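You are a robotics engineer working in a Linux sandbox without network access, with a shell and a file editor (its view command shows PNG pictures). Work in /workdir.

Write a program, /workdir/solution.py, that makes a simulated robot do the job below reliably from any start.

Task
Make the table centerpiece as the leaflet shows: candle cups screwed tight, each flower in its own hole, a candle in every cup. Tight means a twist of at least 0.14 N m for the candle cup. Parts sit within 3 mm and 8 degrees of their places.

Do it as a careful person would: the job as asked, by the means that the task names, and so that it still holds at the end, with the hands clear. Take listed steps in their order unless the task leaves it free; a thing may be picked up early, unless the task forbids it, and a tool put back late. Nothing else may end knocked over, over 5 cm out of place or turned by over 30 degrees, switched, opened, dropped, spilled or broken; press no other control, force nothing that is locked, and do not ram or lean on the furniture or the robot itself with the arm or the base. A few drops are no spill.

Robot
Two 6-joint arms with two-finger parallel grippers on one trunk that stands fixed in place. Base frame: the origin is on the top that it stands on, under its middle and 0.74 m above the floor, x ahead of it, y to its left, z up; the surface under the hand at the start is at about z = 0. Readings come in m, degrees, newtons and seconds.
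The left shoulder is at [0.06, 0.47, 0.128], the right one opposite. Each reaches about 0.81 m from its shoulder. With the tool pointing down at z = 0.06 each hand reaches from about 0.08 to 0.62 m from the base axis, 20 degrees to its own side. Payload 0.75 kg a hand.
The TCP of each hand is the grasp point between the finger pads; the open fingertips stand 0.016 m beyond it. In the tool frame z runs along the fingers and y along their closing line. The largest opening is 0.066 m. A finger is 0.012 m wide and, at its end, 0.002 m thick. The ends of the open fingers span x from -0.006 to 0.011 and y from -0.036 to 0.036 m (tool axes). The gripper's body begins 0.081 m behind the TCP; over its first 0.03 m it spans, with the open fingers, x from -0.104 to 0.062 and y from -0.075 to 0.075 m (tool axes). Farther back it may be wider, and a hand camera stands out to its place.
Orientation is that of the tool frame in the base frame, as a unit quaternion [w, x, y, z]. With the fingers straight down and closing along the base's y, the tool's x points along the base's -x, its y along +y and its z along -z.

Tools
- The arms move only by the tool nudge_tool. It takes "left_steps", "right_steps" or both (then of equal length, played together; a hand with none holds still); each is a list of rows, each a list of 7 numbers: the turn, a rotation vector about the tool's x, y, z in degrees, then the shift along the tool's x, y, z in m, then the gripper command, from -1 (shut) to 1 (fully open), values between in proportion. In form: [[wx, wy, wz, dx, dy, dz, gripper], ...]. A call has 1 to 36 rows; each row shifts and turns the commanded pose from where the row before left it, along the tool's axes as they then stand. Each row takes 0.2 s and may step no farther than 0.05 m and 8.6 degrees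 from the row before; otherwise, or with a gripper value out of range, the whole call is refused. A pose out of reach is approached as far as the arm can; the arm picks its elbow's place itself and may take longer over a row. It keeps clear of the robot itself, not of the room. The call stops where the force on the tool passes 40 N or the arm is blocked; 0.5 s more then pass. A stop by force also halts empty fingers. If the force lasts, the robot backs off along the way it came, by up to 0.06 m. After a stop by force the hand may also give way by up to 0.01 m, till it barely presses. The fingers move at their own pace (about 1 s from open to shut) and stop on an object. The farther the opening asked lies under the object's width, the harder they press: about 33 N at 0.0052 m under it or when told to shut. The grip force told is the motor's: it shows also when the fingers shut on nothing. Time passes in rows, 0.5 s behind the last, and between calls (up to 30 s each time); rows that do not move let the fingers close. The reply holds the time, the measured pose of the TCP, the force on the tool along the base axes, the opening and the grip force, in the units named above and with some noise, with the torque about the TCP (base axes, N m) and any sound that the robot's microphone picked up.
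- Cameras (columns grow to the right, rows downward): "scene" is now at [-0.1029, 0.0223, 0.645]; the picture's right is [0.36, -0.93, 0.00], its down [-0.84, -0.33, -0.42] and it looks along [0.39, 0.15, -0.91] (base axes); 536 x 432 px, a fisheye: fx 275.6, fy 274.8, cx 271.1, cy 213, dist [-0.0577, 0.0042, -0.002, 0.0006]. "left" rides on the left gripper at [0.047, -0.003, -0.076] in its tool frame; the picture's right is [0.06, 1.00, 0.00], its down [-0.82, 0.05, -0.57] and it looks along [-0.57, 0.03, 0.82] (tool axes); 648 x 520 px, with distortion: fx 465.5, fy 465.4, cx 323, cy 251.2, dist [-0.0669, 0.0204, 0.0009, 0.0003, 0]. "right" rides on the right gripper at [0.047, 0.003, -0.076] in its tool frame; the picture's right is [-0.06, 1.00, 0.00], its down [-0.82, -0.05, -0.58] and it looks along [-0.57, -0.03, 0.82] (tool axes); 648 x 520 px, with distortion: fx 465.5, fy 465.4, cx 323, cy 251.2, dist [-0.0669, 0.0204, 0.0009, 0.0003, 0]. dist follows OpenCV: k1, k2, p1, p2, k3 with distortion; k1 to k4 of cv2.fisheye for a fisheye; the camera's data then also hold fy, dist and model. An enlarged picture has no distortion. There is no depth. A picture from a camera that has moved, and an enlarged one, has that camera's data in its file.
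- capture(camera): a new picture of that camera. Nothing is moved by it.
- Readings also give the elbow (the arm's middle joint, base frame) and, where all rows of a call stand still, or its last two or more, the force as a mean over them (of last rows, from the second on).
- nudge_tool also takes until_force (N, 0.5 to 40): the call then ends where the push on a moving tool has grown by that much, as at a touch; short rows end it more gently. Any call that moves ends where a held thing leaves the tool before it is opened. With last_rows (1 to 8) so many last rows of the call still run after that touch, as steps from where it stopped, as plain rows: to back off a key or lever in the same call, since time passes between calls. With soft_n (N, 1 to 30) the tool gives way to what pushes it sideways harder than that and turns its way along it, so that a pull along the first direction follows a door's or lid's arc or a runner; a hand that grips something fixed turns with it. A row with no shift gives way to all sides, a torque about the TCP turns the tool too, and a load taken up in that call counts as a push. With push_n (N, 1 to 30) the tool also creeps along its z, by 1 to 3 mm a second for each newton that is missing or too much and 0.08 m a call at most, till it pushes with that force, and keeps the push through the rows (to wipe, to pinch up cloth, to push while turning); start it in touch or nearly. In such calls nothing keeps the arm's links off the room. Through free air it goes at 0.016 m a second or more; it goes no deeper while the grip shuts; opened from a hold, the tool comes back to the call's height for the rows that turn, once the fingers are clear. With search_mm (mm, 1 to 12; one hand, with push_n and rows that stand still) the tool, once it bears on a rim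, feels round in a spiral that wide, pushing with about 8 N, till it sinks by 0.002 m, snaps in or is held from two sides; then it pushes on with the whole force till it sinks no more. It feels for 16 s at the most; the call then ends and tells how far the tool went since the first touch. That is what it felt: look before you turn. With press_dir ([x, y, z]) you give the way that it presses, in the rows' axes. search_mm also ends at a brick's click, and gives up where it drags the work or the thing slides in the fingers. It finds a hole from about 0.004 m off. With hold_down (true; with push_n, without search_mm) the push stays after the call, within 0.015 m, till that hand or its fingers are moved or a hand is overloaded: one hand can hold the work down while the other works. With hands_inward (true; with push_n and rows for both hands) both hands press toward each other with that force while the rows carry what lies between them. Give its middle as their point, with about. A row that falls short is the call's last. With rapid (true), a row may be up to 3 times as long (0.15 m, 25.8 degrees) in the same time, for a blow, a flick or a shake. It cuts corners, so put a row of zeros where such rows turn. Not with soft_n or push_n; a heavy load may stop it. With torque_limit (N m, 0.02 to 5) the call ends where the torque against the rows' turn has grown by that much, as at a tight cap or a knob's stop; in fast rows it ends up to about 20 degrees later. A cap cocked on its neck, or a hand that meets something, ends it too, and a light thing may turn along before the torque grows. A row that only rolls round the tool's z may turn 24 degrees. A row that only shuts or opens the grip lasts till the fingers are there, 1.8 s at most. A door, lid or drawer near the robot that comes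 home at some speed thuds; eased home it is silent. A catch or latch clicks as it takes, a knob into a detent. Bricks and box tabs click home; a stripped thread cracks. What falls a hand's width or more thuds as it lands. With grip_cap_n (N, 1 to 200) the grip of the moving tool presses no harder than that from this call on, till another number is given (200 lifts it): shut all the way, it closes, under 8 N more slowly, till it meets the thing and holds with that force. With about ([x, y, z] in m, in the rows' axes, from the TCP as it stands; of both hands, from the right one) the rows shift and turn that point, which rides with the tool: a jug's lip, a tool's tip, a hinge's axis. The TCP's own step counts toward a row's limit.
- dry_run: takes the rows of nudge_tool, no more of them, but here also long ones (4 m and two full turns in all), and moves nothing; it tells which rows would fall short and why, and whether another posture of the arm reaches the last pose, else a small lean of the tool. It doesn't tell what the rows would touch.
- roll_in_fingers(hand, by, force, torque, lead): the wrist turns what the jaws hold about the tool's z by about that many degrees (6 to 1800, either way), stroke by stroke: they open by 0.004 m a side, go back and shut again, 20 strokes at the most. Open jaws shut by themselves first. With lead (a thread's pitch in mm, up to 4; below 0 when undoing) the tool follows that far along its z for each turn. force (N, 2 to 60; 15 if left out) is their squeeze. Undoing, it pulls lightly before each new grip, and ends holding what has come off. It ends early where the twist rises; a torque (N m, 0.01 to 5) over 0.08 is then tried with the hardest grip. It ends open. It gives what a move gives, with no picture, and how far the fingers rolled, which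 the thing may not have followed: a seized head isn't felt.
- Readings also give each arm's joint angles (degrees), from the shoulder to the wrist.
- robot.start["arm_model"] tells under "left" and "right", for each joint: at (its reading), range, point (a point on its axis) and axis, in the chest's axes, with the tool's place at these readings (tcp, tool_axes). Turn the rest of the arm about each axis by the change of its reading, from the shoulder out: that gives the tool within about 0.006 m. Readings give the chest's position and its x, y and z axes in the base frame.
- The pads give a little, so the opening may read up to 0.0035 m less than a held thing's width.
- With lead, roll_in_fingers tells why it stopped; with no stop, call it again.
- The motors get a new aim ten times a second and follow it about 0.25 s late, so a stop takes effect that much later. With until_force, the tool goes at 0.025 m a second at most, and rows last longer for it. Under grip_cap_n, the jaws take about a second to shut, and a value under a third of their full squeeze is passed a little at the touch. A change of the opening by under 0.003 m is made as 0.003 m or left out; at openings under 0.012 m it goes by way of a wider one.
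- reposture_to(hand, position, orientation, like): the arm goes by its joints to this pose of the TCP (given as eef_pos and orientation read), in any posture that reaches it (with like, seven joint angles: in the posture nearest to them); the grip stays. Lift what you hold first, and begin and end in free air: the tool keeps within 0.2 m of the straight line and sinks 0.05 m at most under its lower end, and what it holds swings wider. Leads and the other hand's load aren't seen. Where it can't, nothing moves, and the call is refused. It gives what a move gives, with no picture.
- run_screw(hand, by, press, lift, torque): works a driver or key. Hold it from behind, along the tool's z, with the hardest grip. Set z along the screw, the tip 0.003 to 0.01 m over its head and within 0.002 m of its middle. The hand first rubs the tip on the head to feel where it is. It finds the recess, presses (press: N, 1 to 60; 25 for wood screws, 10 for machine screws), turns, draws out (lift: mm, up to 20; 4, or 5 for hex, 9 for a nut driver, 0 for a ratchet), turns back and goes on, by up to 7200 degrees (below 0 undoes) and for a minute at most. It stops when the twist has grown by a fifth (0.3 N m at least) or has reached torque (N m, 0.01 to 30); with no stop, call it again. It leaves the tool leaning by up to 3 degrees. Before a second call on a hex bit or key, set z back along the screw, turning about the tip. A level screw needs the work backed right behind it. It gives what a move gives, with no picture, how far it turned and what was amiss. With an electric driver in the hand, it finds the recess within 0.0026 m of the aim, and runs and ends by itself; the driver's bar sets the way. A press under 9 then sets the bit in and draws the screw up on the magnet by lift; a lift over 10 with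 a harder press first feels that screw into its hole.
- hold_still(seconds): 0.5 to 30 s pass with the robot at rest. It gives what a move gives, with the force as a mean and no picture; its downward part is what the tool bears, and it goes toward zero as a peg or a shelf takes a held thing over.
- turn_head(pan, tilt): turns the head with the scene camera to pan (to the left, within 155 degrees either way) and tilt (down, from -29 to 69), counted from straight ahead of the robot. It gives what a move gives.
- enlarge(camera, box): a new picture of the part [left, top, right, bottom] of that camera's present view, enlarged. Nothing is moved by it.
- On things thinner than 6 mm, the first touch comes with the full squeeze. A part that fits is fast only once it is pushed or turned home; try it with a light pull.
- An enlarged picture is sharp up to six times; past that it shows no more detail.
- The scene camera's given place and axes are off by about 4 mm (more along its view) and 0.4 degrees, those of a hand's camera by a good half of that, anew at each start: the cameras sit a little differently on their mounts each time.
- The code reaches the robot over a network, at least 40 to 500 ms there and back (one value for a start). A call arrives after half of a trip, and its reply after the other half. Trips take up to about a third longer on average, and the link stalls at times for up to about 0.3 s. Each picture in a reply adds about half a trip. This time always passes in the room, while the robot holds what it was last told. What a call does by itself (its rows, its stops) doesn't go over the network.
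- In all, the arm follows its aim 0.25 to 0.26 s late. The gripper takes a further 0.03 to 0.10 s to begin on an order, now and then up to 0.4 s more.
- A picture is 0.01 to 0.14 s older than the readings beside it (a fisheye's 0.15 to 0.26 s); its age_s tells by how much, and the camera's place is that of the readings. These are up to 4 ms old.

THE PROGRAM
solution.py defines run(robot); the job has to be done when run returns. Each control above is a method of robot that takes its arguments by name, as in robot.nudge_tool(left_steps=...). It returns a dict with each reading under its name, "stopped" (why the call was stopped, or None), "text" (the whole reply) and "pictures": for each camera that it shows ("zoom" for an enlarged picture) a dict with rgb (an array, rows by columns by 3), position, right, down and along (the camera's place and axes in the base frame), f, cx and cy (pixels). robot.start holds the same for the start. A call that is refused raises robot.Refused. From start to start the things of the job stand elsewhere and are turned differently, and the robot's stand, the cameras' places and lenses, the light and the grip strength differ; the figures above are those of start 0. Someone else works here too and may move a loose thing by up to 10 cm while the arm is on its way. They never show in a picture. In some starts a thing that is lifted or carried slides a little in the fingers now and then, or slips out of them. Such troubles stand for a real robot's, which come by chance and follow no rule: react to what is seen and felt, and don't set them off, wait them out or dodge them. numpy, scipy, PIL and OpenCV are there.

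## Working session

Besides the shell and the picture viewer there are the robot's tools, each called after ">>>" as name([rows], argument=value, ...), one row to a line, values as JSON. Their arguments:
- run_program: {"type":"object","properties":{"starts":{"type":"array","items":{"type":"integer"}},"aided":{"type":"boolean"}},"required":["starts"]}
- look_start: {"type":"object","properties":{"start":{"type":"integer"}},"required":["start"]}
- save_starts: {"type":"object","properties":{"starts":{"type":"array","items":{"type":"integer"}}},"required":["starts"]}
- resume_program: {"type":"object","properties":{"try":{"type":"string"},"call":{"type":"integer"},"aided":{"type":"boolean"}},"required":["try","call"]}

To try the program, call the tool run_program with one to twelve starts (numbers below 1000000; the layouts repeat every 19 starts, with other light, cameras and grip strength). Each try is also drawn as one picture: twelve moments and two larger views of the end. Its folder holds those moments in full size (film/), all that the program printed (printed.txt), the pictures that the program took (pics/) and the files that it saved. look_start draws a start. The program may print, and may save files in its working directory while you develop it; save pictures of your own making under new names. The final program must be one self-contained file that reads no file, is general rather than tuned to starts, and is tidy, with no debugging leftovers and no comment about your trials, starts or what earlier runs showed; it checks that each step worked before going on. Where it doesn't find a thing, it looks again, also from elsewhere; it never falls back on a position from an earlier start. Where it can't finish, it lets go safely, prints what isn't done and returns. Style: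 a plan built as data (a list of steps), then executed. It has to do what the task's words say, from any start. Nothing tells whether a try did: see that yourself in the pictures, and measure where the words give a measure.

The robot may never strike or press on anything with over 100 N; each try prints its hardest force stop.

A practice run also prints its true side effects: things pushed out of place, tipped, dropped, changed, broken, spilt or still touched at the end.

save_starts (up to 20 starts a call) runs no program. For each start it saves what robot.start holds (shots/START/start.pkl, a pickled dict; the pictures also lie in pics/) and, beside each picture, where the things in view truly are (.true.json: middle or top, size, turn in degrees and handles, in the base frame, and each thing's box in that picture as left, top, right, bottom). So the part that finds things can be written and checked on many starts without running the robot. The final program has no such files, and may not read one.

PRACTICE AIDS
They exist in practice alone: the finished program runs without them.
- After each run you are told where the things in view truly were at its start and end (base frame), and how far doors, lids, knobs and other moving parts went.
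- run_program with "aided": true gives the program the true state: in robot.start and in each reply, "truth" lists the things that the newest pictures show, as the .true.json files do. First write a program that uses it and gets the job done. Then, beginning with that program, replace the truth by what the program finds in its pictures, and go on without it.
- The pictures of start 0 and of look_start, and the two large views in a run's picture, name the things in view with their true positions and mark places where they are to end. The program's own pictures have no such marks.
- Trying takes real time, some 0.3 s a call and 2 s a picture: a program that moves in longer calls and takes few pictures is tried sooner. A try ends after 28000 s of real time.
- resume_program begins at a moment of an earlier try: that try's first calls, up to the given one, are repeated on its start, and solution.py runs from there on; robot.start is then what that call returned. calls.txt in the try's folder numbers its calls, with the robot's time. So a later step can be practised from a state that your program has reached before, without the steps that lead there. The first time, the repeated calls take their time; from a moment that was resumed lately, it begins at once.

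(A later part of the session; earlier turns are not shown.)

```bash
cd /workdir; cat runs/044_start203/printed.txt; ls runs/044_start203 runs/044_start203/film
```

```text
Setback: the candle cup does not get tight
Setback: the candle did not go in
runs/044_start203:
calls.txt
film
film.png
pics
printed.txt
solution.py

runs/044_start203/film:
00_0s.png
01_82s.png
02_161s.png
03_328s.png
04_504s.png
05_861s.png
06_1059s.png
07_1445s.png
08_1778s.png
09_2428s.png
10_2837s.png
11_3210s.png
```

```bash
cd /workdir; head -5 runs/044_start203/calls.txt; awk '{print $NF}' runs/044_start203/calls.txt | sort | uniq -c | sort -rn | head; ls runs/044_start203/pics | wc -l; ls runs/044_start203/pics | tr '\n' ' ' | head -c 6000; cat src/90_plan.py
```

```text
1 0.9 s reposture_to
2 4.9 s nudge_tool
3 6.0 s reposture_to
4 9.2 s nudge_tool
5 10.6 s turn_head
   1221 nudge_tool
    414 enlarge
    322 reposture_to
      2 hold_still
      1 turn_head
      1 capture
836
000_left.json 000_left.png 000_right.json 000_right.png 000_scene.json 000_scene.png 007_scene.json 007_scene.png 008_zoom.json 008_zoom.png 009_zoom.json 009_zoom.png 011_zoom.json 011_zoom.png 014_zoom.json 014_zoom.png 017_zoom.json 017_zoom.png 019_zoom.json 019_zoom.png 022_zoom.json 022_zoom.png 025_zoom.json 025_zoom.png 027_zoom.json 027_zoom.png 030_zoom.json 030_zoom.png 033_zoom.json 033_zoom.png 037_zoom.json 037_zoom.png 040_zoom.json 040_zoom.png 042_zoom.json 042_zoom.png 045_zoom.json 045_zoom.png 047_zoom.json 047_zoom.png 050_zoom.json 050_zoom.png 052_zoom.json 052_zoom.png 055_zoom.json 055_zoom.png 057_zoom.json 057_zoom.png 061_zoom.json 061_zoom.png 062_zoom.json 062_zoom.png 063_zoom.json 063_zoom.png 064_zoom.json 064_zoom.png 065_zoom.json 065_zoom.png 066_zoom.json 066_zoom.png 067_zoom.json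 067_zoom.png 070_zoom.json 070_zoom.png 072_zoom.json 072_zoom.png 076_zoom.json 076_zoom.png 077_zoom.json 077_zoom.png 078_zoom.json 078_zoom.png 079_zoom.json 079_zoom.png 080_zoom.json 080_zoom.png 081_zoom.json 081_zoom.png 082_zoom.json 082_zoom.png 085_zoom.json 085_zoom.png 087_zoom.json 087_zoom.png 091_zoom.json 091_zoom.png 099_zoom.json 099_zoom.png 102_zoom.json 102_zoom.png 103_zoom.json 103_zoom.png 1074_zoom.json 1074_zoom.png 1076_zoom.json 1076_zoom.png 1078_zoom.json 1078_zoom.png 1079_zoom.json 1079_zoom.png 1080_zoom.json 1080_zoom.png 1081_zoom.json 1081_zoom.png 1082_zoom.json 1082_zoom.png 1083_zoom.json 1083_zoom.png 1084_zoom.json 1084_zoom.png 1086_zoom.json 1086_zoom.png 1089_zoom.json 1089_zoom.png 1092_zoom.json 1092_zoom.png 1097_zoom.json 1097_zoom.png 1101_zoom.json 1101_zoom.png 1102_zoom.json 1102_zoom.png 1112_zoom.json 1112_zoom.png 1113_zoom.json 1113_zoom.png 1116_zoom.json 1116_zoom.png 1117_zoom.json 1117_zoom.png 1130_zoom.json 1130_zoom.png 1138_zoom.json 1138_zoom.png 1140_zoom.json 1140_zoom.png 1143_zoom.json 1143_zoom.png 1144_zoom.json 1144_zoom.png 1145_zoom.json 1145_zoom.png 1146_zoom.json 1146_zoom.png 1147_zoom.json 1147_zoom.png 1148_zoom.json 1148_zoom.png 1149_zoom.json 1149_zoom.png 1151_zoom.json 1151_zoom.png 1153_zoom.json 1153_zoom.png 1156_zoom.json 1156_zoom.png 1163_zoom.json 1163_zoom.png 1167_zoom.json 1167_zoom.png 1168_zoom.json 1168_zoom.png 1179_zoom.json 1179_zoom.png 1180_zoom.json 1180_zoom.png 1183_zoom.json 1183_zoom.png 1184_zoom.json 1184_zoom.png 1191_zoom.json 1191_zoom.png 1200_zoom.json 1200_zoom.png 1202_zoom.json 1202_zoom.png 1204_zoom.json 1204_zoom.png 1205_zoom.json 1205_zoom.png 1206_zoom.json 1206_zoom.png 1207_zoom.json 1207_zoom.png 1208_zoom.json 1208_zoom.png 1209_zoom.json 1209_zoom.png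 1210_zoom.json 1210_zoom.png 1213_zoom.json 1213_zoom.png 1215_zoom.json 1215_zoom.png 1226_zoom.json 1226_zoom.png 1227_zoom.json 1227_zoom.png 1228_zoom.json 1228_zoom.png 1229_zoom.json 1229_zoom.png 1230_zoom.json 1230_zoom.png 1231_zoom.json 1231_zoom.png 1232_zoom.json 1232_zoom.png 1235_zoom.json 1235_zoom.png 1237_zoom.json 1237_zoom.png 1240_zoom.json 1240_zoom.png 1248_zoom.json 1248_zoom.png 1252_zoom.json 1252_zoom.png 1253_zoom.json 1253_zoom.png 1261_zoom.json 1261_zoom.png 1262_zoom.json 1262_zoom.png 1267_zoom.json 1267_zoom.png 1268_zoom.json 1268_zoom.png 126_zoom.json 126_zoom.png 1278_zoom.json 1278_zoom.png 1279_zoom.json 1279_zoom.png 1282_zoom.json 1282_zoom.png 1283_zoom.json 1283_zoom.png 1297_zoom.json 1297_zoom.png 129_zoom.json 129_zoom.png 1305_zoom.json 1305_zoom.png 1307_zoom.json 1307_zoom.png 1310_zoom.json 1310_zoom.png 1311_zoom.json 1311_zoom.png 1312_zoom.json 1312_zoom.png 1313_zoom.json 1313_zoom.png 1314_zoom.json 1314_zoom.png 1315_zoom.json 1315_zoom.png 1316_zoom.json 1316_zoom.png 1319_zoom.json 1319_zoom.png 1321_zoom.json 1321_zoom.png 132_zoom.json 132_zoom.png 1330_zoom.json 1330_zoom.png 1331_zoom.json 1331_zoom.png 1332_zoom.json 1332_zoom.png 1333_zoom.json 1333_zoom.png 1334_zoom.json 1334_zoom.png 1335_zoom.json 1335_zoom.png 1336_zoom.json 1336_zoom.png 1339_zoom.json 1339_zoom.png 1341_zoom.json 1341_zoom.png 1344_zoom.json 1344_zoom.png 1350_zoom.json 1350_zoom.png 1354_zoom.json 1354_zoom.png 1355_zoom.json 1355_zoom.png 1364_zoom.json 1364_zoom.png 1365_zoom.json 1365_zoom.png 1369_zoom.json 1369_zoom.png 1370_zoom.json 1370_zoom.png 1382_zoom.json 1382_zoom.png 1383_zoom.json 1383_zoom.png 1386_zoom.json 1386_zoom.png 1387_zoom.json 1387_zoom.png 1397_zoom.json 1397_zoom.png 1405_zoom.json 1405_zoom.png 1407_zoom.json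 1407_zoom.png 1409_zoom.json 1409_zoom.png 1410_zoom.json 1410_zoom.png 1411_zoom.json 1411_zoom.png 1412_zoom.json 1412_zoom.png 1413_zoom.json 1413_zoom.png 1414_zoom.json 1414_zoom.png 1415_zoom.json 1415_zoom.png 1417_zoom.json 1417_zoom.png 1419_zoom.json 1419_zoom.png 1422_zoom.json 1422_zoom.png 1428_zoom.json 1428_zoom.png 1433_zoom.json 1433_zoom.png 1434_zoom.json 1434_zoom.png 1443_zoom.json 1443_zoom.png 1444_zoom.json 1444_zoom.png 1447_zoom.json 1447_zoom.png 1448_zoom.json 1448_zoom.png 1455_zoom.json 1455_zoom.png 1463_zoom.json 1463_zoom.png 1465_zoom.json 1465_zoom.png 1468_zoom.json 1468_zoom.png 1469_zoom.json 1469_zoom.png 1470_zoom.json 1470_zoom.png 1471_zoom.json 1471_zoom.png 1472_zoom.json 1472_zoom.png 1473_zoom.json 1473_zoom.png 1474_zoom.json 1474_zoom.png 1477_zoom.json 1477_zoom.png 1479_zoom.json 1479_zoom.png 1482_zoom.json 1482_zoom.png 1490_zoom.json 1490_zoom.png 1494_zoom.json 1494_zoom.png 1495_zoom.json 1495_zoom.png 1505_zoom.json 1505_zoom.png 1506_zoom.json 1506_zoom.png 1510_zoom.json 1510_zoom.png 1511_zoom.json 1511_zoom.png 1524_zoom.json 1524_zoom.png 1525_zoom.json 1525_zoom.png 1528_zoom.json 1528_zoom.png 1529_zoom.json 1529_zoom.png 1543_zoom.json 1543_zoom.png 1551_zoom.json 1551_zoom.png 1553_zoom.json 1553_zoom.png 1555_zoom.json 1555_zoom.png 1556_zoom.json 1556_zoom.png 1557_zoom.json 1557_zoom.png 1558_zoom.json 1558_zoom.png 1559_zoom.json 1559_zoom.png 1560_zoom.json 1560_zoom.png 1561_zoom.json 1561_zoom.png 1563_zoom.json 1563_zoom.png 1565_zoom.json 1565_zoom.png 15

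# ---------------------------------------------------------------- the plan

FLOWER_ROWS = [ROSE, HYDRANGEA, MARIGOLD, HYDRANGEA, ROSE,  # along the bow
               ROSE, MARIGOLD, HYDRANGEA, MARIGOLD, ROSE]
TRIES = 10


def make_plan():
    """The leaflet's steps: each is an action and the seats that it is done on."""
    cups = [Seat(CUP, f"stud {number}", stud + UP * MM, 10 * MM) for number, stud in enumerate(STUDS, 1)]
    flowers = [Seat(shape, f"hole {number}", hole - UP * 23 * MM, 23 * MM)
               for number, (shape, hole) in enumerate(zip(FLOWER_ROWS, HOLES), 1)]
    candles = [Seat(CANDLE, f"cup {number}", cup.place + UP * 17.5 * MM, 22.5 * MM, cup)
               for number, cup in enumerate(cups, 1)]
    return [
        ("screw on", cups),
        ("put in", [seat for seat in flowers if seat.shape is ROSE]),
        ("put in", [seat for seat in flowers if seat.shape is HYDRANGEA]),
        ("put in", [seat for seat in flowers if seat.shape is MARIGOLD]),
        ("check", flowers),
        ("put in", candles),
        ("check", flowers + candles),
    ]


class Builder(Fitter):
    """Works the plan off."""

    def fit(self, seat, slack=0.0022):
        """Gets a part into the seat; gives whether it sits."""
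        if seat.tried and self.inspect(seat, slack):
            return True
        for _ in range(10):
            if self.advance(seat):
                return self.inspect(seat, slack)
        raise Setback("the " + seat.shape.name + " keeps shifting in the fingers")

    def screw_on(self, seat):
        if not self.fit(seat, 0.007):
            return False
        seat.tried = True
        self.tighten(seat)
        sits, seat.tried = self.inspect(seat), True
        return sits

    def check(self, seat):
        """Makes sure that the part still sits, by the head's camera if that shows it; else fits it anew."""
        if seat.done:
            for arm in self.arms:
                self.park(arm)
            self.track_planter()
            if self.sits(seat, [self.picture(points=corners(seat.part.middle, [0.04, 0.04, 0.07]))], 0.003)[1]:
                return True
        seat.done, seat.tried = False, True
        return self.fit(seat)

    def insist(self, action, *arguments):
        """Tries an action till it has worked; gives whether it has."""
        for attempt in range(TRIES):
            self.whim = 0.4 * attempt
            try:
                for arm in self.arms:
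                    if arm.held and attempt % 3 == 2:
                        self.put_down(arm)
                if action(*arguments):
                    return True
            except Exception as setback:  # whatever it was, the hands have to get clear
                print(f"Setback: {setback}")
                say("SETBACK", setback if isinstance(setback, Setback) else traceback.format_exc())
                with suppress(Exception):
                    self.recover()
        return False

    def in_best_order(self, seats):
        """The seats far from the parts come first, so that no hand has to reach over what is done."""
        supply = np.mean([thing.middle for thing in self.loose(seats[0].shape)] or [np.zeros(3)], 0)
        return sorted(seats, key=lambda seat: -length(self.seat_pose(seat)[:3, 3] - supply))

    def clear_hands(self):
        for arm in self.arms:
            if arm.held:
                self.put_down(arm)
            self.park(arm)
        return True

    def build(self, plan):
        actions = {"screw on": self.screw_on, "put in": self.fit, "check": self.check}
        if self.insist(self.get_ready):
            for action, seats in plan:
                for seat in self.in_best_order(seats):
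                    say("=====", action, seat.shape.name, seat.name)
                    if seat.base is None or seat.base.done:
                        seat.done = self.insist(actions[action], seat)
        self.insist(self.clear_hands)


def run(robot):
    plan = make_plan()
    Builder(robot).build(plan)
    for seat in dict.fromkeys(seat for _, seats in plan for seat in seats if not seat.done):
        print(f"Not done: {seat.shape.name} in {seat.name}")
```

View /workdir/runs/044_start203/film.png

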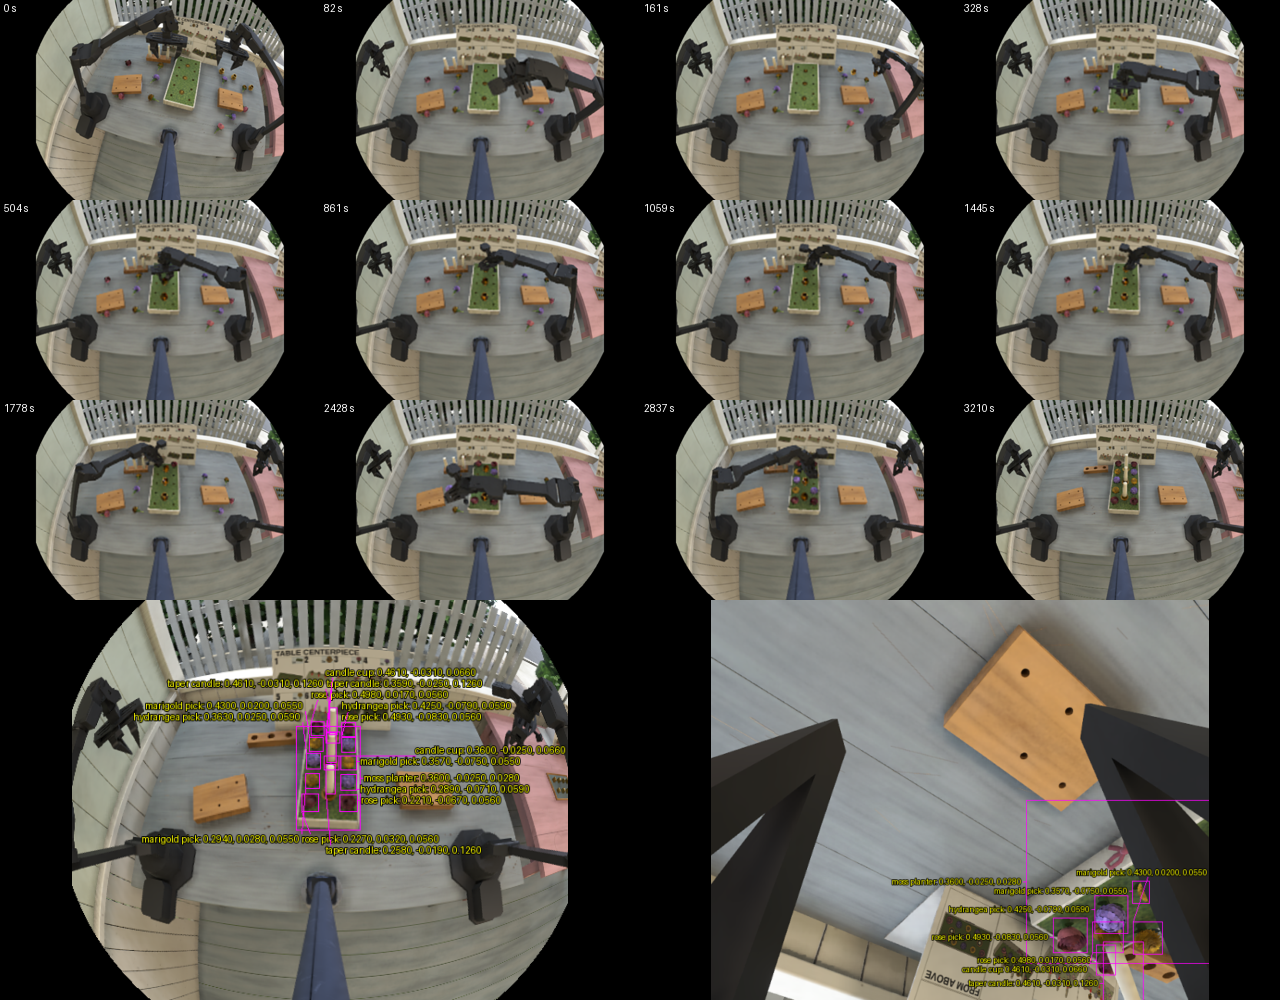

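```bash
cd /workdir; python3 - <<'E'
import itertools
L=[l.split() for l in open('runs/044_start203/calls.txt') if l.strip() and l.split()[0].isdigit()]
c={'nudge_tool':'n','enlarge':'e','reposture_to':'r'}
row=''
for i in range(180,1100,60):
    seg=L[i:i+60]
    print(seg[0][0],seg[0][1],''.join(c.get(s[3],'?') for s in seg))
E
cat dev/exp14.py; cat dev/exp15.py; cat src/20_arm.py | head -150
```

```text
181 386.4 eneenrrrrrrrrnnnnnnrnnnenennnenrnnnnnnnnrnnrnnnnnnnrnnnnnnrn
241 543.5 nnnnnnnnnnnnnnnnnrnnneneneeeeeeenenennennrrnneneenrrrrrnnnnr
301 638.1 nnnenennennrnnnnnrnnnnnnrnnnnnnrnnnnnnrnnnnnnrnnnnnnrnnnnnnr
361 775.9 nnnnnnrnnnrnnnnnnnnrnnnnnnnnnnnnrnnnnnnnnnnnnnrnnnrnnnnnnnnn
421 855.1 rnnnnnnnnnnnrnnnnnnnnnnnnrnnnrnnnnnnnnnnnrnnnnnnnnnnnrnnnrnn
481 929.6 nnnnnnnrnnnnnnnnnnnrnnnnnnnnnnnnnrnnnrnnnnnnnnnnrnnnnnnnnnnn
541 997.8 nrnnnnnnnnnnnnrnnnrnnnnnnnnnrnnnnnnnnnnrnnnrnnnnnnnnnnrnnnnn
601 1071.9 nnnnnnrnnnrnnnnnnnnnnnrnnnnnnnnnrnnnnnnnnnnnnnrnn?nnenennenn
661 1158.9 nnrnnnnnnnnnrnnnnnnnnnrnnnnnnnnnnnnrnnnrnnnnnnnnnnnrnnnnnnnn
721 1227.2 nnrnnnnnnnnnnnnnrnnnrnnnnnnnnnnrnnnnnnnnnrnnnnnnnnnnnnnrnnnr
781 1299.2 nnnnnnnnnnnrnnnnnnnnnnrnnnnnnnnnnnnrnnnrnnnnnnnnnnrnnnnnnnnn
841 1367.0 nnrnnnnnnnnnnnnrnnnrnnnnnnnnnnrnnnnnnnnnnrnnnnnnnnnnnnrnnnrn
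901 1440.3 nnnnnnnnnrnnnnnnnnnnnrnnnrnnnnnnnnnnnrnnnnnnnnnnrnnnnnnnnnnn
961 1510.7 nnrnnnrnnnnnnnnnnnrnnnnnnnnnnrnnnnnnnnnnnrnnnrnnnrnnneneneee
1021 1589.1 eeeenenennennnnennneenrnrnnnneenneenrrrrrrrrrrrennnrnnnenene
1081 1690.2 eeeeeenenennennrrnnennneenrrnrnnnneenneenrrrrrennnrnnnenenee
LIMIT=9000
MAXSET=16
def main(robot):
    b=Builder(robot);plan=make_plan();b.build(plan)
    print([s.name for _,S in plan for s in S if not s.done])
LIMIT=6000
MAXSET=14
def main(robot):
    b=Builder(robot);plan=make_plan()
    p=robot.start["truth"];pl=[t for t in p if 'planter' in t['name']][0]
    if abs(pl['centre'][0]-.353)<.01 and abs(pl['centre'][1]-.031)<.01:
        plan=[plan[0],plan[3],plan[5],("check",plan[3][1]+plan[5][1])]
    else:
        plan=[plan[0],plan[5],("check",plan[5][1])]
        put=b.put_in;seen=set()
        def put_in(arm,seat):
            if seat.shape is CANDLE and seat not in seen:
                seen.add(seat);b.put_down(arm);return False
            return put(arm,seat)
        b.put_in=put_in
    b.build(plan)
    print([s.name for _,S in plan for s in S if not s.done])

# ---------------------------------------------------------------- the arms

FULL_OPENING = 0.066
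FINGER_BALLS = MM * np.array(  # x, z and radius; they touch the finger's inner face
    [(x, z, radius) for z, radius, xs in [
        (14.3, 1.7, (-2, 2.5, 7)), (8, 2.7, (-4, 2, 8)), (0, 4.3, (-6, 1.5, 9)), (-10, 6.3, (-8, 10)),
        (-22, 8.8, (-11, 11)), (-36, 11.6, (-14, 13)), (-50, 14.5, (-17, 14)), (-66, 16, (-8, 8))] for x in xs])
PALM_BALLS = MM * np.array(  # x, y, z and radius: rail, camera, motor, bracket, wrist
    [(-6, y, -93, 31) for y in (-62, -37, -12, 12, 37, 62)]
    + [(50, 0, -85, 22), (30, 0, -88, 19), (-12, 0, -120, 37), (-58, 0, -122, 33), (-92, 0, -118, 41),
       (0, 0, -155, 44), (0, 0, -200, 45)])
ARM_DOUBT = np.array(  # how far the joint readings, the camera's mount and the arm's base may be off
    [1.8 * DEG] * 6 + [0.25 * DEG] * 3 + [1.5 * MM] * 3 + [0.35 * DEG] * 3 + [2.5 * MM] * 3)
USUAL_LAG = DEG * np.array([  # command minus reading by joint: plain, by direction, by reach, by both
    [0.0, -0.8, -0.5, 0.0, 0.0, 0.0], [0.15, 0.9, 0.5, 0.2, 0.25, 0.15],
    [0.0, -0.4, 0.0, 0.0, 0.0, 0.0], [0.0, 0.4, 0.0, 0.0, 0.0, 0.0]])
SURE_PLAY = np.array([0.45, 0.9, 0.8, 0.3, 0.6, 0.4])  # the share of that lag that a short step has to take up
SLIP = DEG * np.array([0.06, 0.12, 0.2, 0.1, 0.15, 0.1])  # how far a short step may go wrong


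def hand_balls(opening):
    """Balls (x, y, z, radius in the tool's axes) that fill the hand."""
    x, z, radius = FINGER_BALLS.T
    fingers = [np.stack([x, side * (opening / 2 + radius), z, radius], 1) for side in (1, -1)]
    return np.concatenate(fingers + [PALM_BALLS])


def place_balls(pose, balls):
    centres = carry(pose, balls[:, :3])
    return np.concatenate([centres, np.broadcast_to(balls[:, 3:], centres.shape[:-1] + (1,))], -1)


class Arm:
    """Kinematics, calibration and state of one arm. Joints q and poses are the true ones."""

    def __init__(self, side, start):
        model = start["arm_model"][side]
        used = [0, 1, 3, 4, 5, 6]
        shoulder, elbow, wrist = (np.array(model["point"][i]) for i in (1, 3, 5))
        axes, tcp = np.array(model["axis"]), np.array(model["tcp"])
        self.side, self.used = side, used
        self.signs = np.sign([axes[0, 2], 1, 1, axes[4] @ (wrist - elbow), 1, axes[6] @ (tcp - wrist)])
        self.shoulder = shoulder + [0, 0, start["chest position"][2]]
        self.upper, self.fore, self.hand = length(elbow - shoulder), length(wrist - elbow), length(tcp - wrist)
        self.crook = model["at"][3] * DEG - angle_between(elbow - shoulder, wrist - elbow)
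        self.low, self.high = (np.array(model["range"])[used] * DEG + [8 * DEG, -8 * DEG]).T
        self.low[2], self.low[4] = self.crook + 16 * DEG, 14 * DEG
        self.set_errors(np.zeros(len(ARM_DOUBT)))
        self.read(start)
        self.lens = start["pictures"][side]
        self.mount = invert(self.told) @ camera_pose(self.lens)
        self.aim, self.aim_known = self.told, False
        self.lag_sums = [np.eye(4) * np.ones((6, 1, 1)), USUAL_LAG.T.copy()]
        self.grip = 1.0
        self.held = self.hold = self.pattern = None
        self.hold_is_sure = False

    def read(self, reply):
        w, x, y, z = reply[self.side + "_orientation"]
        self.told = shift(reply[self.side + "_eef_pos"])
        self.told[:3, :3] = Rotation.from_quat([x, y, z, w]).as_matrix()
        self.told_q = np.array(reply[self.side + "_joint angles"])[self.used] * self.signs * DEG
        self.opening = reply[self.side + "_gripper_width"]
        self.force = np.array(reply.get(self.side + "_mean force", reply[self.side + "_force"]))
        self.torque = np.array(reply[self.side + "_ft_torque"])

    def set_errors(self, errors):
        self.errors, self.offset = errors, errors[:6]
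        self.mount_error, self.base = from_vector(errors[6:12]), shift(self.shoulder) @ from_vector(errors[12:])
        self.told_to_true = self.base @ shift(-self.shoulder)

    def corrected(self, told, told_q):
        return self.told_to_true @ told @ invert(self.tool(told_q)) @ self.tool(told_q + self.offset)

    @property
    def pose(self):
        return self.corrected(self.told, self.told_q)

    @property
    def q(self):
        return self.joints_at(self.pose, self.told_q + self.offset)

    @property
    def eye(self):
        """The hand camera in the tool's axes."""
        return self.mount @ self.mount_error

    def links(self, q):
        upper = self.base @ turn(2, q[..., 0]) @ turn(1, q[..., 1] + self.crook)
        fore = upper @ shift(UP * self.upper) @ turn(1, q[..., 2] - self.crook)
        wrist = fore @ shift(UP * self.fore) @ turn(2, q[..., 3]) @ turn(1, q[..., 4]) @ turn(2, q[..., 5])
        return upper, fore, wrist @ shift(UP * self.hand)

    def tool(self, q):
        return self.links(q)[2]

    def solve(self, pose):
        """Joints for tool poses (elbow up, wrist not flipped), and whether they are within range."""
        pose = invert(self.base) @ pose
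        wrist = pose[..., :3, 3] - self.hand * pose[..., :3, 2]
        cosine = (length(wrist) ** 2 - self.upper ** 2 - self.fore ** 2) / (2 * self.upper * self.fore)
        bend = np.arccos(np.clip(cosine, -1, 1))
        swing = np.arctan2(wrist[..., 1], wrist[..., 0])
        lean = (np.arctan2(length(wrist[..., :2]), wrist[..., 2])
                - np.arctan2(self.fore * np.sin(bend), self.upper + self.fore * np.cos(bend)))
        rest = turn(1, -lean - bend) @ turn(2, -swing) @ pose
        q = np.stack([swing, lean - self.crook, bend + self.crook, np.arctan2(rest[..., 1, 2], rest[..., 0, 2]),
                      np.arccos(np.clip(rest[..., 2, 2], -1, 1)), np.arctan2(rest[..., 2, 1], -rest[..., 2, 0])], -1)
        return q, self.allows(q)

    def allows(self, q):
        return ((q > self.low) & (q < self.high)).all(-1)

    def joints_at(self, pose, near):
        q = self.solve(pose)[0]
        q = near + (q - near + np.pi) % (2 * np.pi) - np.pi
        return q if np.abs(q - near).max() < 15 * DEG else near

    def strain(self, q):
        """0 in an easy posture, growing to about 1 for each joint at its limit."""
        room = np.minimum(q - self.low, self.high - q) / (DEG * np.array([15, 15, 20, 30, 15, 20]))
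        return (np.clip(1 - room, 0, 1) ** 2).sum(-1)

    def balls(self, q, opening=None, load=None):
        """Balls that fill hand, load and links. Without an opening: the hand and its load as they are."""
        if opening is None:
            opening = self.opening
            load = None if self.held is None else place_balls(self.hold, self.held.shape.balls)
        hand = hand_balls(opening) if load is None else np.concatenate([hand_balls(opening), load])
        upper, fore, tool = self.links(q)
        fore_balls = np.array([(0, 0, z, 0.045) for z in np.linspace(0, self.fore - 0.05, 6)])
        upper_balls = np.array([(0, 0, z, 0.045) for z in np.linspace(0.14, self.upper - 0.055, 3)])
        return np.concatenate([place_balls(tool, hand), place_balls(fore, fore_balls),
                               place_balls(upper, upper_balls)], -2)

    def lag_terms(self, q, heading):
        reach = length(self.links(q)[1][..., :2, 2] * self.fore + self.links(q)[1][..., :2, 3] - self.shoulder[:2])
        reach = np.broadcast_to((reach[..., None] - 0.35) / 0.2, np.shape(heading))
        return np.stack([np.ones_like(reach), heading, reach, heading * reach], -1)

    def expected_lag(self, q, heading):
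        """How far friction keeps each joint behind its command while it moves in that direction."""
        weights = np.linalg.solve(self.lag_sums[0], self.lag_sums[1][..., None])[..., 0]
        return (self.lag_terms(q, heading) * weights).sum(-1)

    def lag(self):
        aimed, reached = (self.joints_at(self.told_to_true @ pose, self.told_q) for pose in (self.aim, self.told))
        return aimed - reached
```

```bash
cd /workdir; cat build.py; grep -n "def peek" -A14 dev/*.py src/*.py | head -60; cat lg.sh; cat dev/t70.py; grep -n "class Shape" -A75 src/45_things.py | head -170
```

```text
import glob,sys,re
s=''.join(open(f).read() for f in sorted(glob.glob('/workdir/src/*.py')))
if len(sys.argv)>1:
    s=s.replace('def run(robot):','def real_run(robot):')+open('/workdir/dev/harness.py').read()+'\n'+open(sys.argv[1]).read()
    open('/workdir/dev/sol.py','w').write(s)
else:
    s=''.join(l for l in s.splitlines(True) if not re.match(r'\s*(note|say)\(',l))
open('/workdir/solution.py','w').write(s.rstrip('\n')+'\n')
compile(s,'solution.py','exec');print(len(s.splitlines()),'lines')
#!/bin/bash
cat /workdir/runs/$(printf %03d $1)_start${2:-*}/log.txt | sed 's/  */ /g; s/^\[\([0-9]*\) [^]]*\]/\1/; s/\[ /[/g; s/ \]/]/g' | cut -c1-${W:-200}
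import glob,re,sys
for d in sorted(glob.glob('/workdir/runs/0'+sys.argv[1]+'_*')):
    L=open(d+'/log.txt').read().split('\n')
    cups=[];cur=None
    for l in L:
        if '=====' in l:
            cur=[] if 'screw on' in l else None
            if cur is not None:cups.append(cur)
        m=re.search(r'twist (\S+) tz (\S+) \[\s*(\S+)\s+(\S+)\s+(\S+?)\s*\]',l)
        if m and cur is not None:cur.append([float(x) for x in m.groups()]+[('0.047' in l)])
    out=[]
    for c in cups:
        if not c:continue
        tot=sum(a[0] for a,b in zip(c,c[1:]+[[-1]]) if b[0]<=a[0])
        out.append('%4d %s%s'%(tot,' '.join('%2d'%(100*a[1]) for a in c[-5:]),'*' if c[-1][5] else ' '))
    print(d[-12:].replace('_start',':')[-7:].ljust(7),' | '.join(out))
20:class Shape:
21-    """A part that is round about its axis. Its z runs from the end that goes into the seat to the top.
22-
23-    All figures are in mm and degrees.
24-    pieces: convex profiles (z, radius) with their colour; balls: (z, radius, colour) that fill it;
25-    grips: (z, width, depth beyond the TCP, angles for hold_pose); seating: see can_seat;
26-    leans: how it may lie, the usual way first; stations: where along it its colour may be spotted.
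27-    """
28-
29-    def __init__(self, name, colour, middle, pieces, balls, grips, seating, leans, stations, squeeze=12):
30-        self.name, self.colour, self.middle = name, colour, UP * middle * MM
31-        self.squeeze, self.seating = squeeze, seating
32-        spokes = turn(2, np.arange(0, 360, 10) * DEG)[:, :3, 0]
33-        self.pieces = [(shade, MM * np.concatenate([radius * spokes + z * UP for z, radius in profile]))
34-                       for shade, profile in pieces]
35-        self.points = np.concatenate([points for _, points in self.pieces])
36-        self.balls = MM * np.array([(0, 0, z, radius) for z, radius, _ in balls])
37-        self.ball_colours = np.array([shade for _, _, shade in balls])
38-        self.grips = [Grip(hold_pose(z * MM, angle * DEG, beyond * MM), width * MM, z * MM, angle)
39-                      for z, width, beyond, angles in grips for angle in angles]
40-        self.seating_grips = [grip for grip in self.grips if self.can_seat(grip.hold, 0)]
41-        lean, heading, station, level = mesh(leans, np.arange(0, 360, 8), stations, LEVELS)
42-        keep = (heading == 0) | (lean % 180 > 0)
43-        self.rests = (turn(2, heading * DEG) @ turn(1, lean * DEG) @ shift(-UP * MM * station[:, None]))[keep]
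44-        self.rest_levels, self.rest_is_odd = level[keep], lean[keep] != leans[0]
45-        self.rest_heights = self.rest_levels - carry(self.rests, self.points[::3])[..., 2].min(1)
46-
47-    def can_seat(self, hold, slack):
48-        """Whether it is held high enough, and at an angle at which the hand camera sees its lower end."""
49-        lowest, least, most = self.seating
50-        angle = np.arctan2(-hold[0, 2], -hold[2, 2]) / DEG
51-        return invert(hold)[2, 3] > lowest * MM and least - slack <= angle <= most + slack
52-
53-
54-def flower(name, colour, middle, width, lean, head):
55-    stem = [("green", [(0, 1.2), (4.5, 3), (24, 3)]), ("green", [(24, 6.5), (39, 6.5)])]
56-    balls = [(z, radius, "green") for z, radius in ((4, 3), (11, 3), (18, 3), (28, 6.5), (35, 6.5))]
57-    return Shape(name, colour, middle, stem + [(colour, head)], balls + [(middle, width / 2, colour)],
58-                 [(25, 13, 8, (-140, -115, -90, 90, 115, 140, 180)),
59-                  (middle + 3 * (lean < 90), width + 1, 3, (-110, -90, -70, -45, -20, 0, 20, 28, 45, 70, 90, 110))],
60-                 (45, 15, 30), (lean, 0, 15, 30, 45, 58, lean + 11, lean - 9, 115, 130, 150, 180), [middle])
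61-
62-
63-ROSE = flower("rose", "pink", 55, 38, 71, [(39.5, 7), (43, 13), (50, 17.5), (62, 20), (66, 15)])
64-HYDRANGEA = flower("hydrangea", "purple", 58, 39, 90,
65-                   [(41, 8), (46, 15.5), (53, 19.5), (62, 19.5), (69, 15.5), (74, 7)])
66-MARIGOLD = flower("marigold", "amber", 54, 35, 90, [(42, 8), (46, 15), (52, 18.3), (57, 18.3), (62, 14.5), (66, 7)])
67-FLOWERS = (ROSE, HYDRANGEA, MARIGOLD)
68-CUP = Shape("candle cup", "amber", 21,
69-            [("amber", [(0, 13.3), (3, 13.3), (6, 8.3)]), ("amber", [(11.5, 8.3), (15.5, 21), (17, 21)]),
70-             ("amber", [(17, 15), (40, 15)]), ("amber", [(6, 8.3), (11.5, 8.3)])],
71-            [(8, 14, "amber"), (17, 19, "amber"), (31, 16, "amber")],
72-            [(31, 30, 8, (-30, -15, 0, 15, 30)), (29, 30, 5, (-110, -90, 90, 110)),
73-             (0.5, 26, 9, (-90,)), (4, 26, 9, (90,)), (7, 26, 9, (180,))],
74-            (30, -32, 32), (0, 60, 105, 180), [18], squeeze=32)
75-CANDLE = Shape("candle", "wax", 60, [("wax", [(0, 11), (56, 11), (119.5, 8.5)])],
76-               [(z, min(11, 13.2 - z / 25), "wax") for z in range(11, 120, 12)],
77-               [(100, 17.5, 2, (-90, -65, -45, -30, -15, 0, 10, 90)), (55, 19.5, 6, (-110, -90, -65, 65, 90, 110))],
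78-               (85, -67, 12), (0, 90), range(15, 115, 8))
79-SHAPES = (CUP, *FLOWERS, CANDLE)
80-
81-
82-class Thing:
83-    """A part on the table, in a hand or in its seat."""
84-
85-    def __init__(self, shape, pose, quality=1.0):
86-        self.shape, self.pose, self.quality = shape, pose, quality
87-        self.holder = self.seat = None
88-
89-    @property
90-    def middle(self):
91-        return carry(self.pose, self.shape.middle)
92-
93-    def balls(self):
94-        return place_balls(self.pose, self.shape.balls)
95-
```

```bash
cd /workdir; cat dev/harness.py; cmp solution.py dev/final_v1.py && echo same; ls runs | tail -3; cat runs/043_start50/printed.txt | head -5; ls runs/043_start50
```

```text
# ---- dev harness
import os, pickle, signal, sys, time, traceback
_LOG = []
_T0 = time.time()
_ST = {"n": 0, "t": 0.0, "body": None}
def note(tag, **data):
    _LOG.append(dict(tag=tag, n=_ST["n"], t=_ST["t"], **data))
def say(*a):
    np.set_printoptions(suppress=True, precision=3, linewidth=200)
    if str(a[0])=="SETBACK":
        _ST["set"]=_ST.get("set",0)+1
        if _ST["set"]>MAXSET:raise SystemExit
    with open("log.txt", "a") as f:
        print(f"[{_ST['n']} {_ST['t']:.0f}s {time.time()-_T0:.0f}r]", *a, file=f)
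def _save():
    pickle.dump(_LOG, open("log.pkl", "wb"))
def _dog(*a):
    print("WATCHDOG", flush=True); say("WATCHDOG", "".join(traceback.format_stack()[-6:])); _save(); os._exit(3)
class _Spy:
    def __init__(self, robot):
        self._r, self.start, self.Refused = robot, robot.start, robot.Refused
    def __getattr__(self, name):
        def f(**k):
            try:
                r = getattr(self._r, name)(**k)
            except self.Refused as e:
                say("REFUSED", name, e); raise
            _ST["n"] += 1; _ST["t"] = r.get("time", _ST["t"]); _ST["last"] = r
            note("call", name=name, k=k, r={a: b for a, b in r.items() if a != "pictures"})
            if r.get("stopped"): say("STOPPED", r["stopped"].replace("; the commanded pose is now the measured one","").replace("stopped in ",""))
            s = [l for l in r["text"].split("\n") if "sound" in l or "heard" in l or "microphone" in l]
            if s: say("SOUND", s)
            return r
        return f
_picture = Body.picture
def _spy_picture(self, arm=None, points=None):
    p = _picture(self, arm, points); p.n = _ST["n"]; p.truth = _ST["last"].get("truth"); self.last_picture = p
    note("pic", cam=arm.side if arm else "scene", pose=p.pose, f=p.focus, c=p.centre, truth=p.truth,
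         arms=[(a.q, a.opening) for a in self.arms])
    return p
Body.picture = _spy_picture
_follow = Body.follow
def _spy_follow(self, arm, path, far=False, **o):
    q0 = arm.q; _follow(self, arm, path, far, **o)
    note("follow", side=arm.side, q0=q0, goal=path[-1], q=arm.q, lag=arm.lag(), local=not far, rows=len(path), known=arm.aim_known)
Body.follow = _spy_follow
def _key(robot):return tuple(robot.start["left_eef_pos"])+(round(robot.start["pictures"]["scene"]["f"],2),)
def quick_ready(b):
    f='/workdir/dev/cal/%s.pkl'%'_'.join(map(str,_key(b.robot)))
    if not os.path.exists(f):
        Surveyor.get_ready(b);views=[]
        pickle.dump(dict(arms=[(a.errors,a.lag_sums) for a in b.arms],planter=b.room.planter.__dict__,scene=b.scene_error,views=[(v.rgb,v.focus,v.centre,v.pose) for v in views]),open('cal_'+os.path.basename(f),'wb'));return
    c=pickle.load(open(f,'rb'))
    for a,(e,a.lag_sums) in zip(b.arms,c['arms']):a.set_errors(e)
    b.room.planter=Planter.__new__(Planter);b.room.planter.__dict__.update(c['planter']);b.scene_error=c['scene']
    for a in b.arms:b.reset_aim(a);b.park(a)
    b.turn_head(0,60)
    b.map_table();b.find_bow([b.picture(points=carry(b.room.planter.pose,corners(0,[.19,.1,.03])))]+[Picture(dict(rgb=r,f=f,cx=c_[0],cy=c_[1]),p) for r,f,c_,p in c['views']])
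SH={'rose pick':ROSE,'hydrangea pick':HYDRANGEA,'marigold pick':MARIGOLD,'candle cup':CUP,'taper candle':CANDLE}
def true_pose(t):
    h,l=(t['yaw']-90)*DEG,t['tilt']*DEG;ax=np.array([np.cos(h)*np.sin(l),np.sin(h)*np.sin(l),np.cos(l)])
    return along(np.array(t['centre'])-ax*t['size'][2]/2,ax)
def truth_near(p,P,name=''):
    T=[t for t in p.truth if name in t['name']]
    return min(T,key=lambda t:length(np.array(t['centre'])-P)) if T else None
def truth_error(p,shape,pose):
    T=[t for t in p.truth or [] if SH.get(t['name']) is shape]
    if not T:return ''
    t=min(T,key=lambda t:length(np.array(t['centre'])-pose[:3,3]))
    return 'TRUTH d%s tilt %d/%.1f'%(((carry(pose,UP*t['size'][2]/2)-t['centre'])*1e3).round(1),t['tilt'],np.arccos(pose[2,2])/DEG)
def _peek(self,arm,seat):
    c=self.seat_pose(seat)[:3,3];p=self.picture(arm,corners(c+UP*.02,[.03,.03,.03]))
    if not p.truth:return ''
    t=truth_near(p,c,'cup');u=truth_near(p,c,'planter')
    return (t and (t['yaw'],t['tilt'],t['foot_top_z'][0]),u and (u['centre'][:2],u['yaw']))
Body.peek=_peek
def run(robot):
    signal.signal(signal.SIGALRM, _dog); signal.alarm(LIMIT)
    pickle.dump(dict(robot.start),open("start.pkl","wb"))
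    try:
        main(_Spy(robot))
    except (Exception,SystemExit):
        say(traceback.format_exc()); print(traceback.format_exc()[-100:])
    say("end"); _save()
same
044_start209
044_start210
044_start211
[]
calls.txt
film
film.png
log.pkl
log.txt
pics
printed.txt
solution.py
start.pkl
```

```bash
cd /workdir; for d in runs/04[123]_* runs/037_*; do echo -n "$(basename $d | sed 's/_start/:/') L$(( ${d##*start} % 19 )) "; grep -h "\] tighten" $d/log.txt | sed 's/.*tighten //; s/left/L/; s/right/R/' | tr '\n' '|'; echo; done; python3 dev/t70.py 42;  python3 dev/t70.py 43
```

```text
041:101 L6 L 0 300|L 0 300|R 0 300|
041:119 L5 L 0 300|L 0 300|R 0 300|
041:144 L11 L 0 300|L 0 300|L -15 300|
041:145 L12 L 0 300|R 0 300|R -15 315|
041:152 L0 L 0 300|L 0 300|R 0 300|
041:20 L1 L 0 210|L -15 315|L 0 300|
041:26 L7 R -15 300|R 0 285|R 30 120|
041:29 L10 R 15 45|
041:35 L16 L 0 300|R 0 300|R 0 300|
041:36 L17 L 0 300|R 0 300|R -15 315|
041:37 L18 L 15 225|L -15 315|L 15 135|
041:39 L1 L 0 210|L -15 315|L 0 300|
042:119 L5 L 0 300|L 0 300|R 0 300|
042:145 L12 L 0 300|R 0 300|R 0 300|R 0 300|
042:152 L0 L 0 300|L 0 300|R 0 300|
042:26 L7 R 0 300|R 0 285|R 30 120|R 30 120|
042:29 L10 L -15 315|L 0 300|L -15 315|
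042:40 L2 L 0 300|R 0 300|R 0 300|
042:41 L3 L 0 300|L 0 300|L 0 300|
042:42 L4 L 0 300|R 30 135|R -15 315|
042:44 L6 L 0 300|L 0 300|R 0 300|
042:46 L8 L 0 300|R 30 135|R -15 315|
042:47 L9 L 0 285|L 0 300|R 0 300|
042:49 L11 L 0 300|L 0 300|L 0 300|
043:100 L5 L 0 300|L 0 300|R 0 300|
043:119 L5 L 0 300|L 0 300|R 0 300|
043:50 L12 L 0 300|R 0 300|R -15 315|
043:51 L13 R 0 300|R 0 285|R 30 120|
043:52 L14 L -15 315|L 0 300|R 0 300|
037:19 L0 L 0 300|L 0 300|R 0 300|
037:20 L1 L 0 210|L -15 315|L 0 300|
037:21 L2 L 0 300|R 0 300|R 0 300|
037:22 L3 L 0 300|L 0 300|L 0 300|
037:23 L4 L 0 300|R 15 135|R 0 300|
037:25 L6 L 0 300|L 0 300|R 0 300|
037:27 L8 L 0 300|R 30 135|R 0 300|
037:28 L9 L 0 285|L 0 300|R 0 300|
037:29 L10 
037:30 L11 L 0 300|L 0 300|L 0 300|
037:31 L12 L 0 300|R 0 300|R -15 315|
037:34 L15 L 0 300|R 0 300|R -15 300|
042:119 1087 22 26 27 24 31  | 1075  4  7  1 25 28  | 1086  3  7 20 25 28 
042:145 1080  2 -16 18 24 30  | 1081  3  4 -18 24 27  | 1099  7 -1  7 -28 28 
042:152 1101 -18 20 26 26 28  | 1032 17 14  5 19 38  | 1089  6 18 15 20 27*
/042:26 1095 15 17 23 22 28  | 1076 13 20 25 22 27  | 1087  9  6 -14 15 40 
/042:29 1086 -24 24 22 23 39  | 1043  3  4  6 -9 49  | 1076  3  6 10  0 28 
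/042:40 1074  5 20 22 25 33  | 1095 18 17 18 23 28  | 1100  6  5  0 -27 28 
/042:41 1120 20 17 16 25 28  | 1118 -21 23 27 27 27  | 1122 24 23 24 24 28 
/042:42 1125 18 25 26 27 31  | 1032 15 10 22 16 38  | 1085  1 -26 24 24 32 
/042:44 1082 -18 19 26 27 30  | 1033 -7 -26 20 25 31  | 1077  1 -27 24 26 27 
/042:46 1118  8  9  1 -23 30  | 1080 -2 -7 -5  1 33  | 1092  2 -15 19 22 28 
/042:47 1076 -25 23 26 27 41  | 1112 19 23 22 24 49  | 1078  2  7  8 -20 27 
/042:49 1040  2  0  0 -25 30  | 1086  7 -19 19 25 30  | 1094 20 27 24 26 42 
043:100 1091 23 27 28 27 51  | 1088 -18 25 27 26 43  | 1128 14 13  3  9 40 
043:119 1092 27 26 24 35 50  | 1116  5  7 11 -24 47  | 1101 21 22 25 28 41 
/043:50 1092 21 23 28 26 44  | 1122 -2 19 26 20 39  | 1098 -1 -7 28 25 42 
/043:51 1122 18 27 24 28 48  | 1096  5  6 -22 28 28  | 1139  8 -5 -14 34 39 
/043:52 1088  1  7 -17 32 31  | 1094 27 23 26 27 31  | 1172  1  6 -32 30 34 
```

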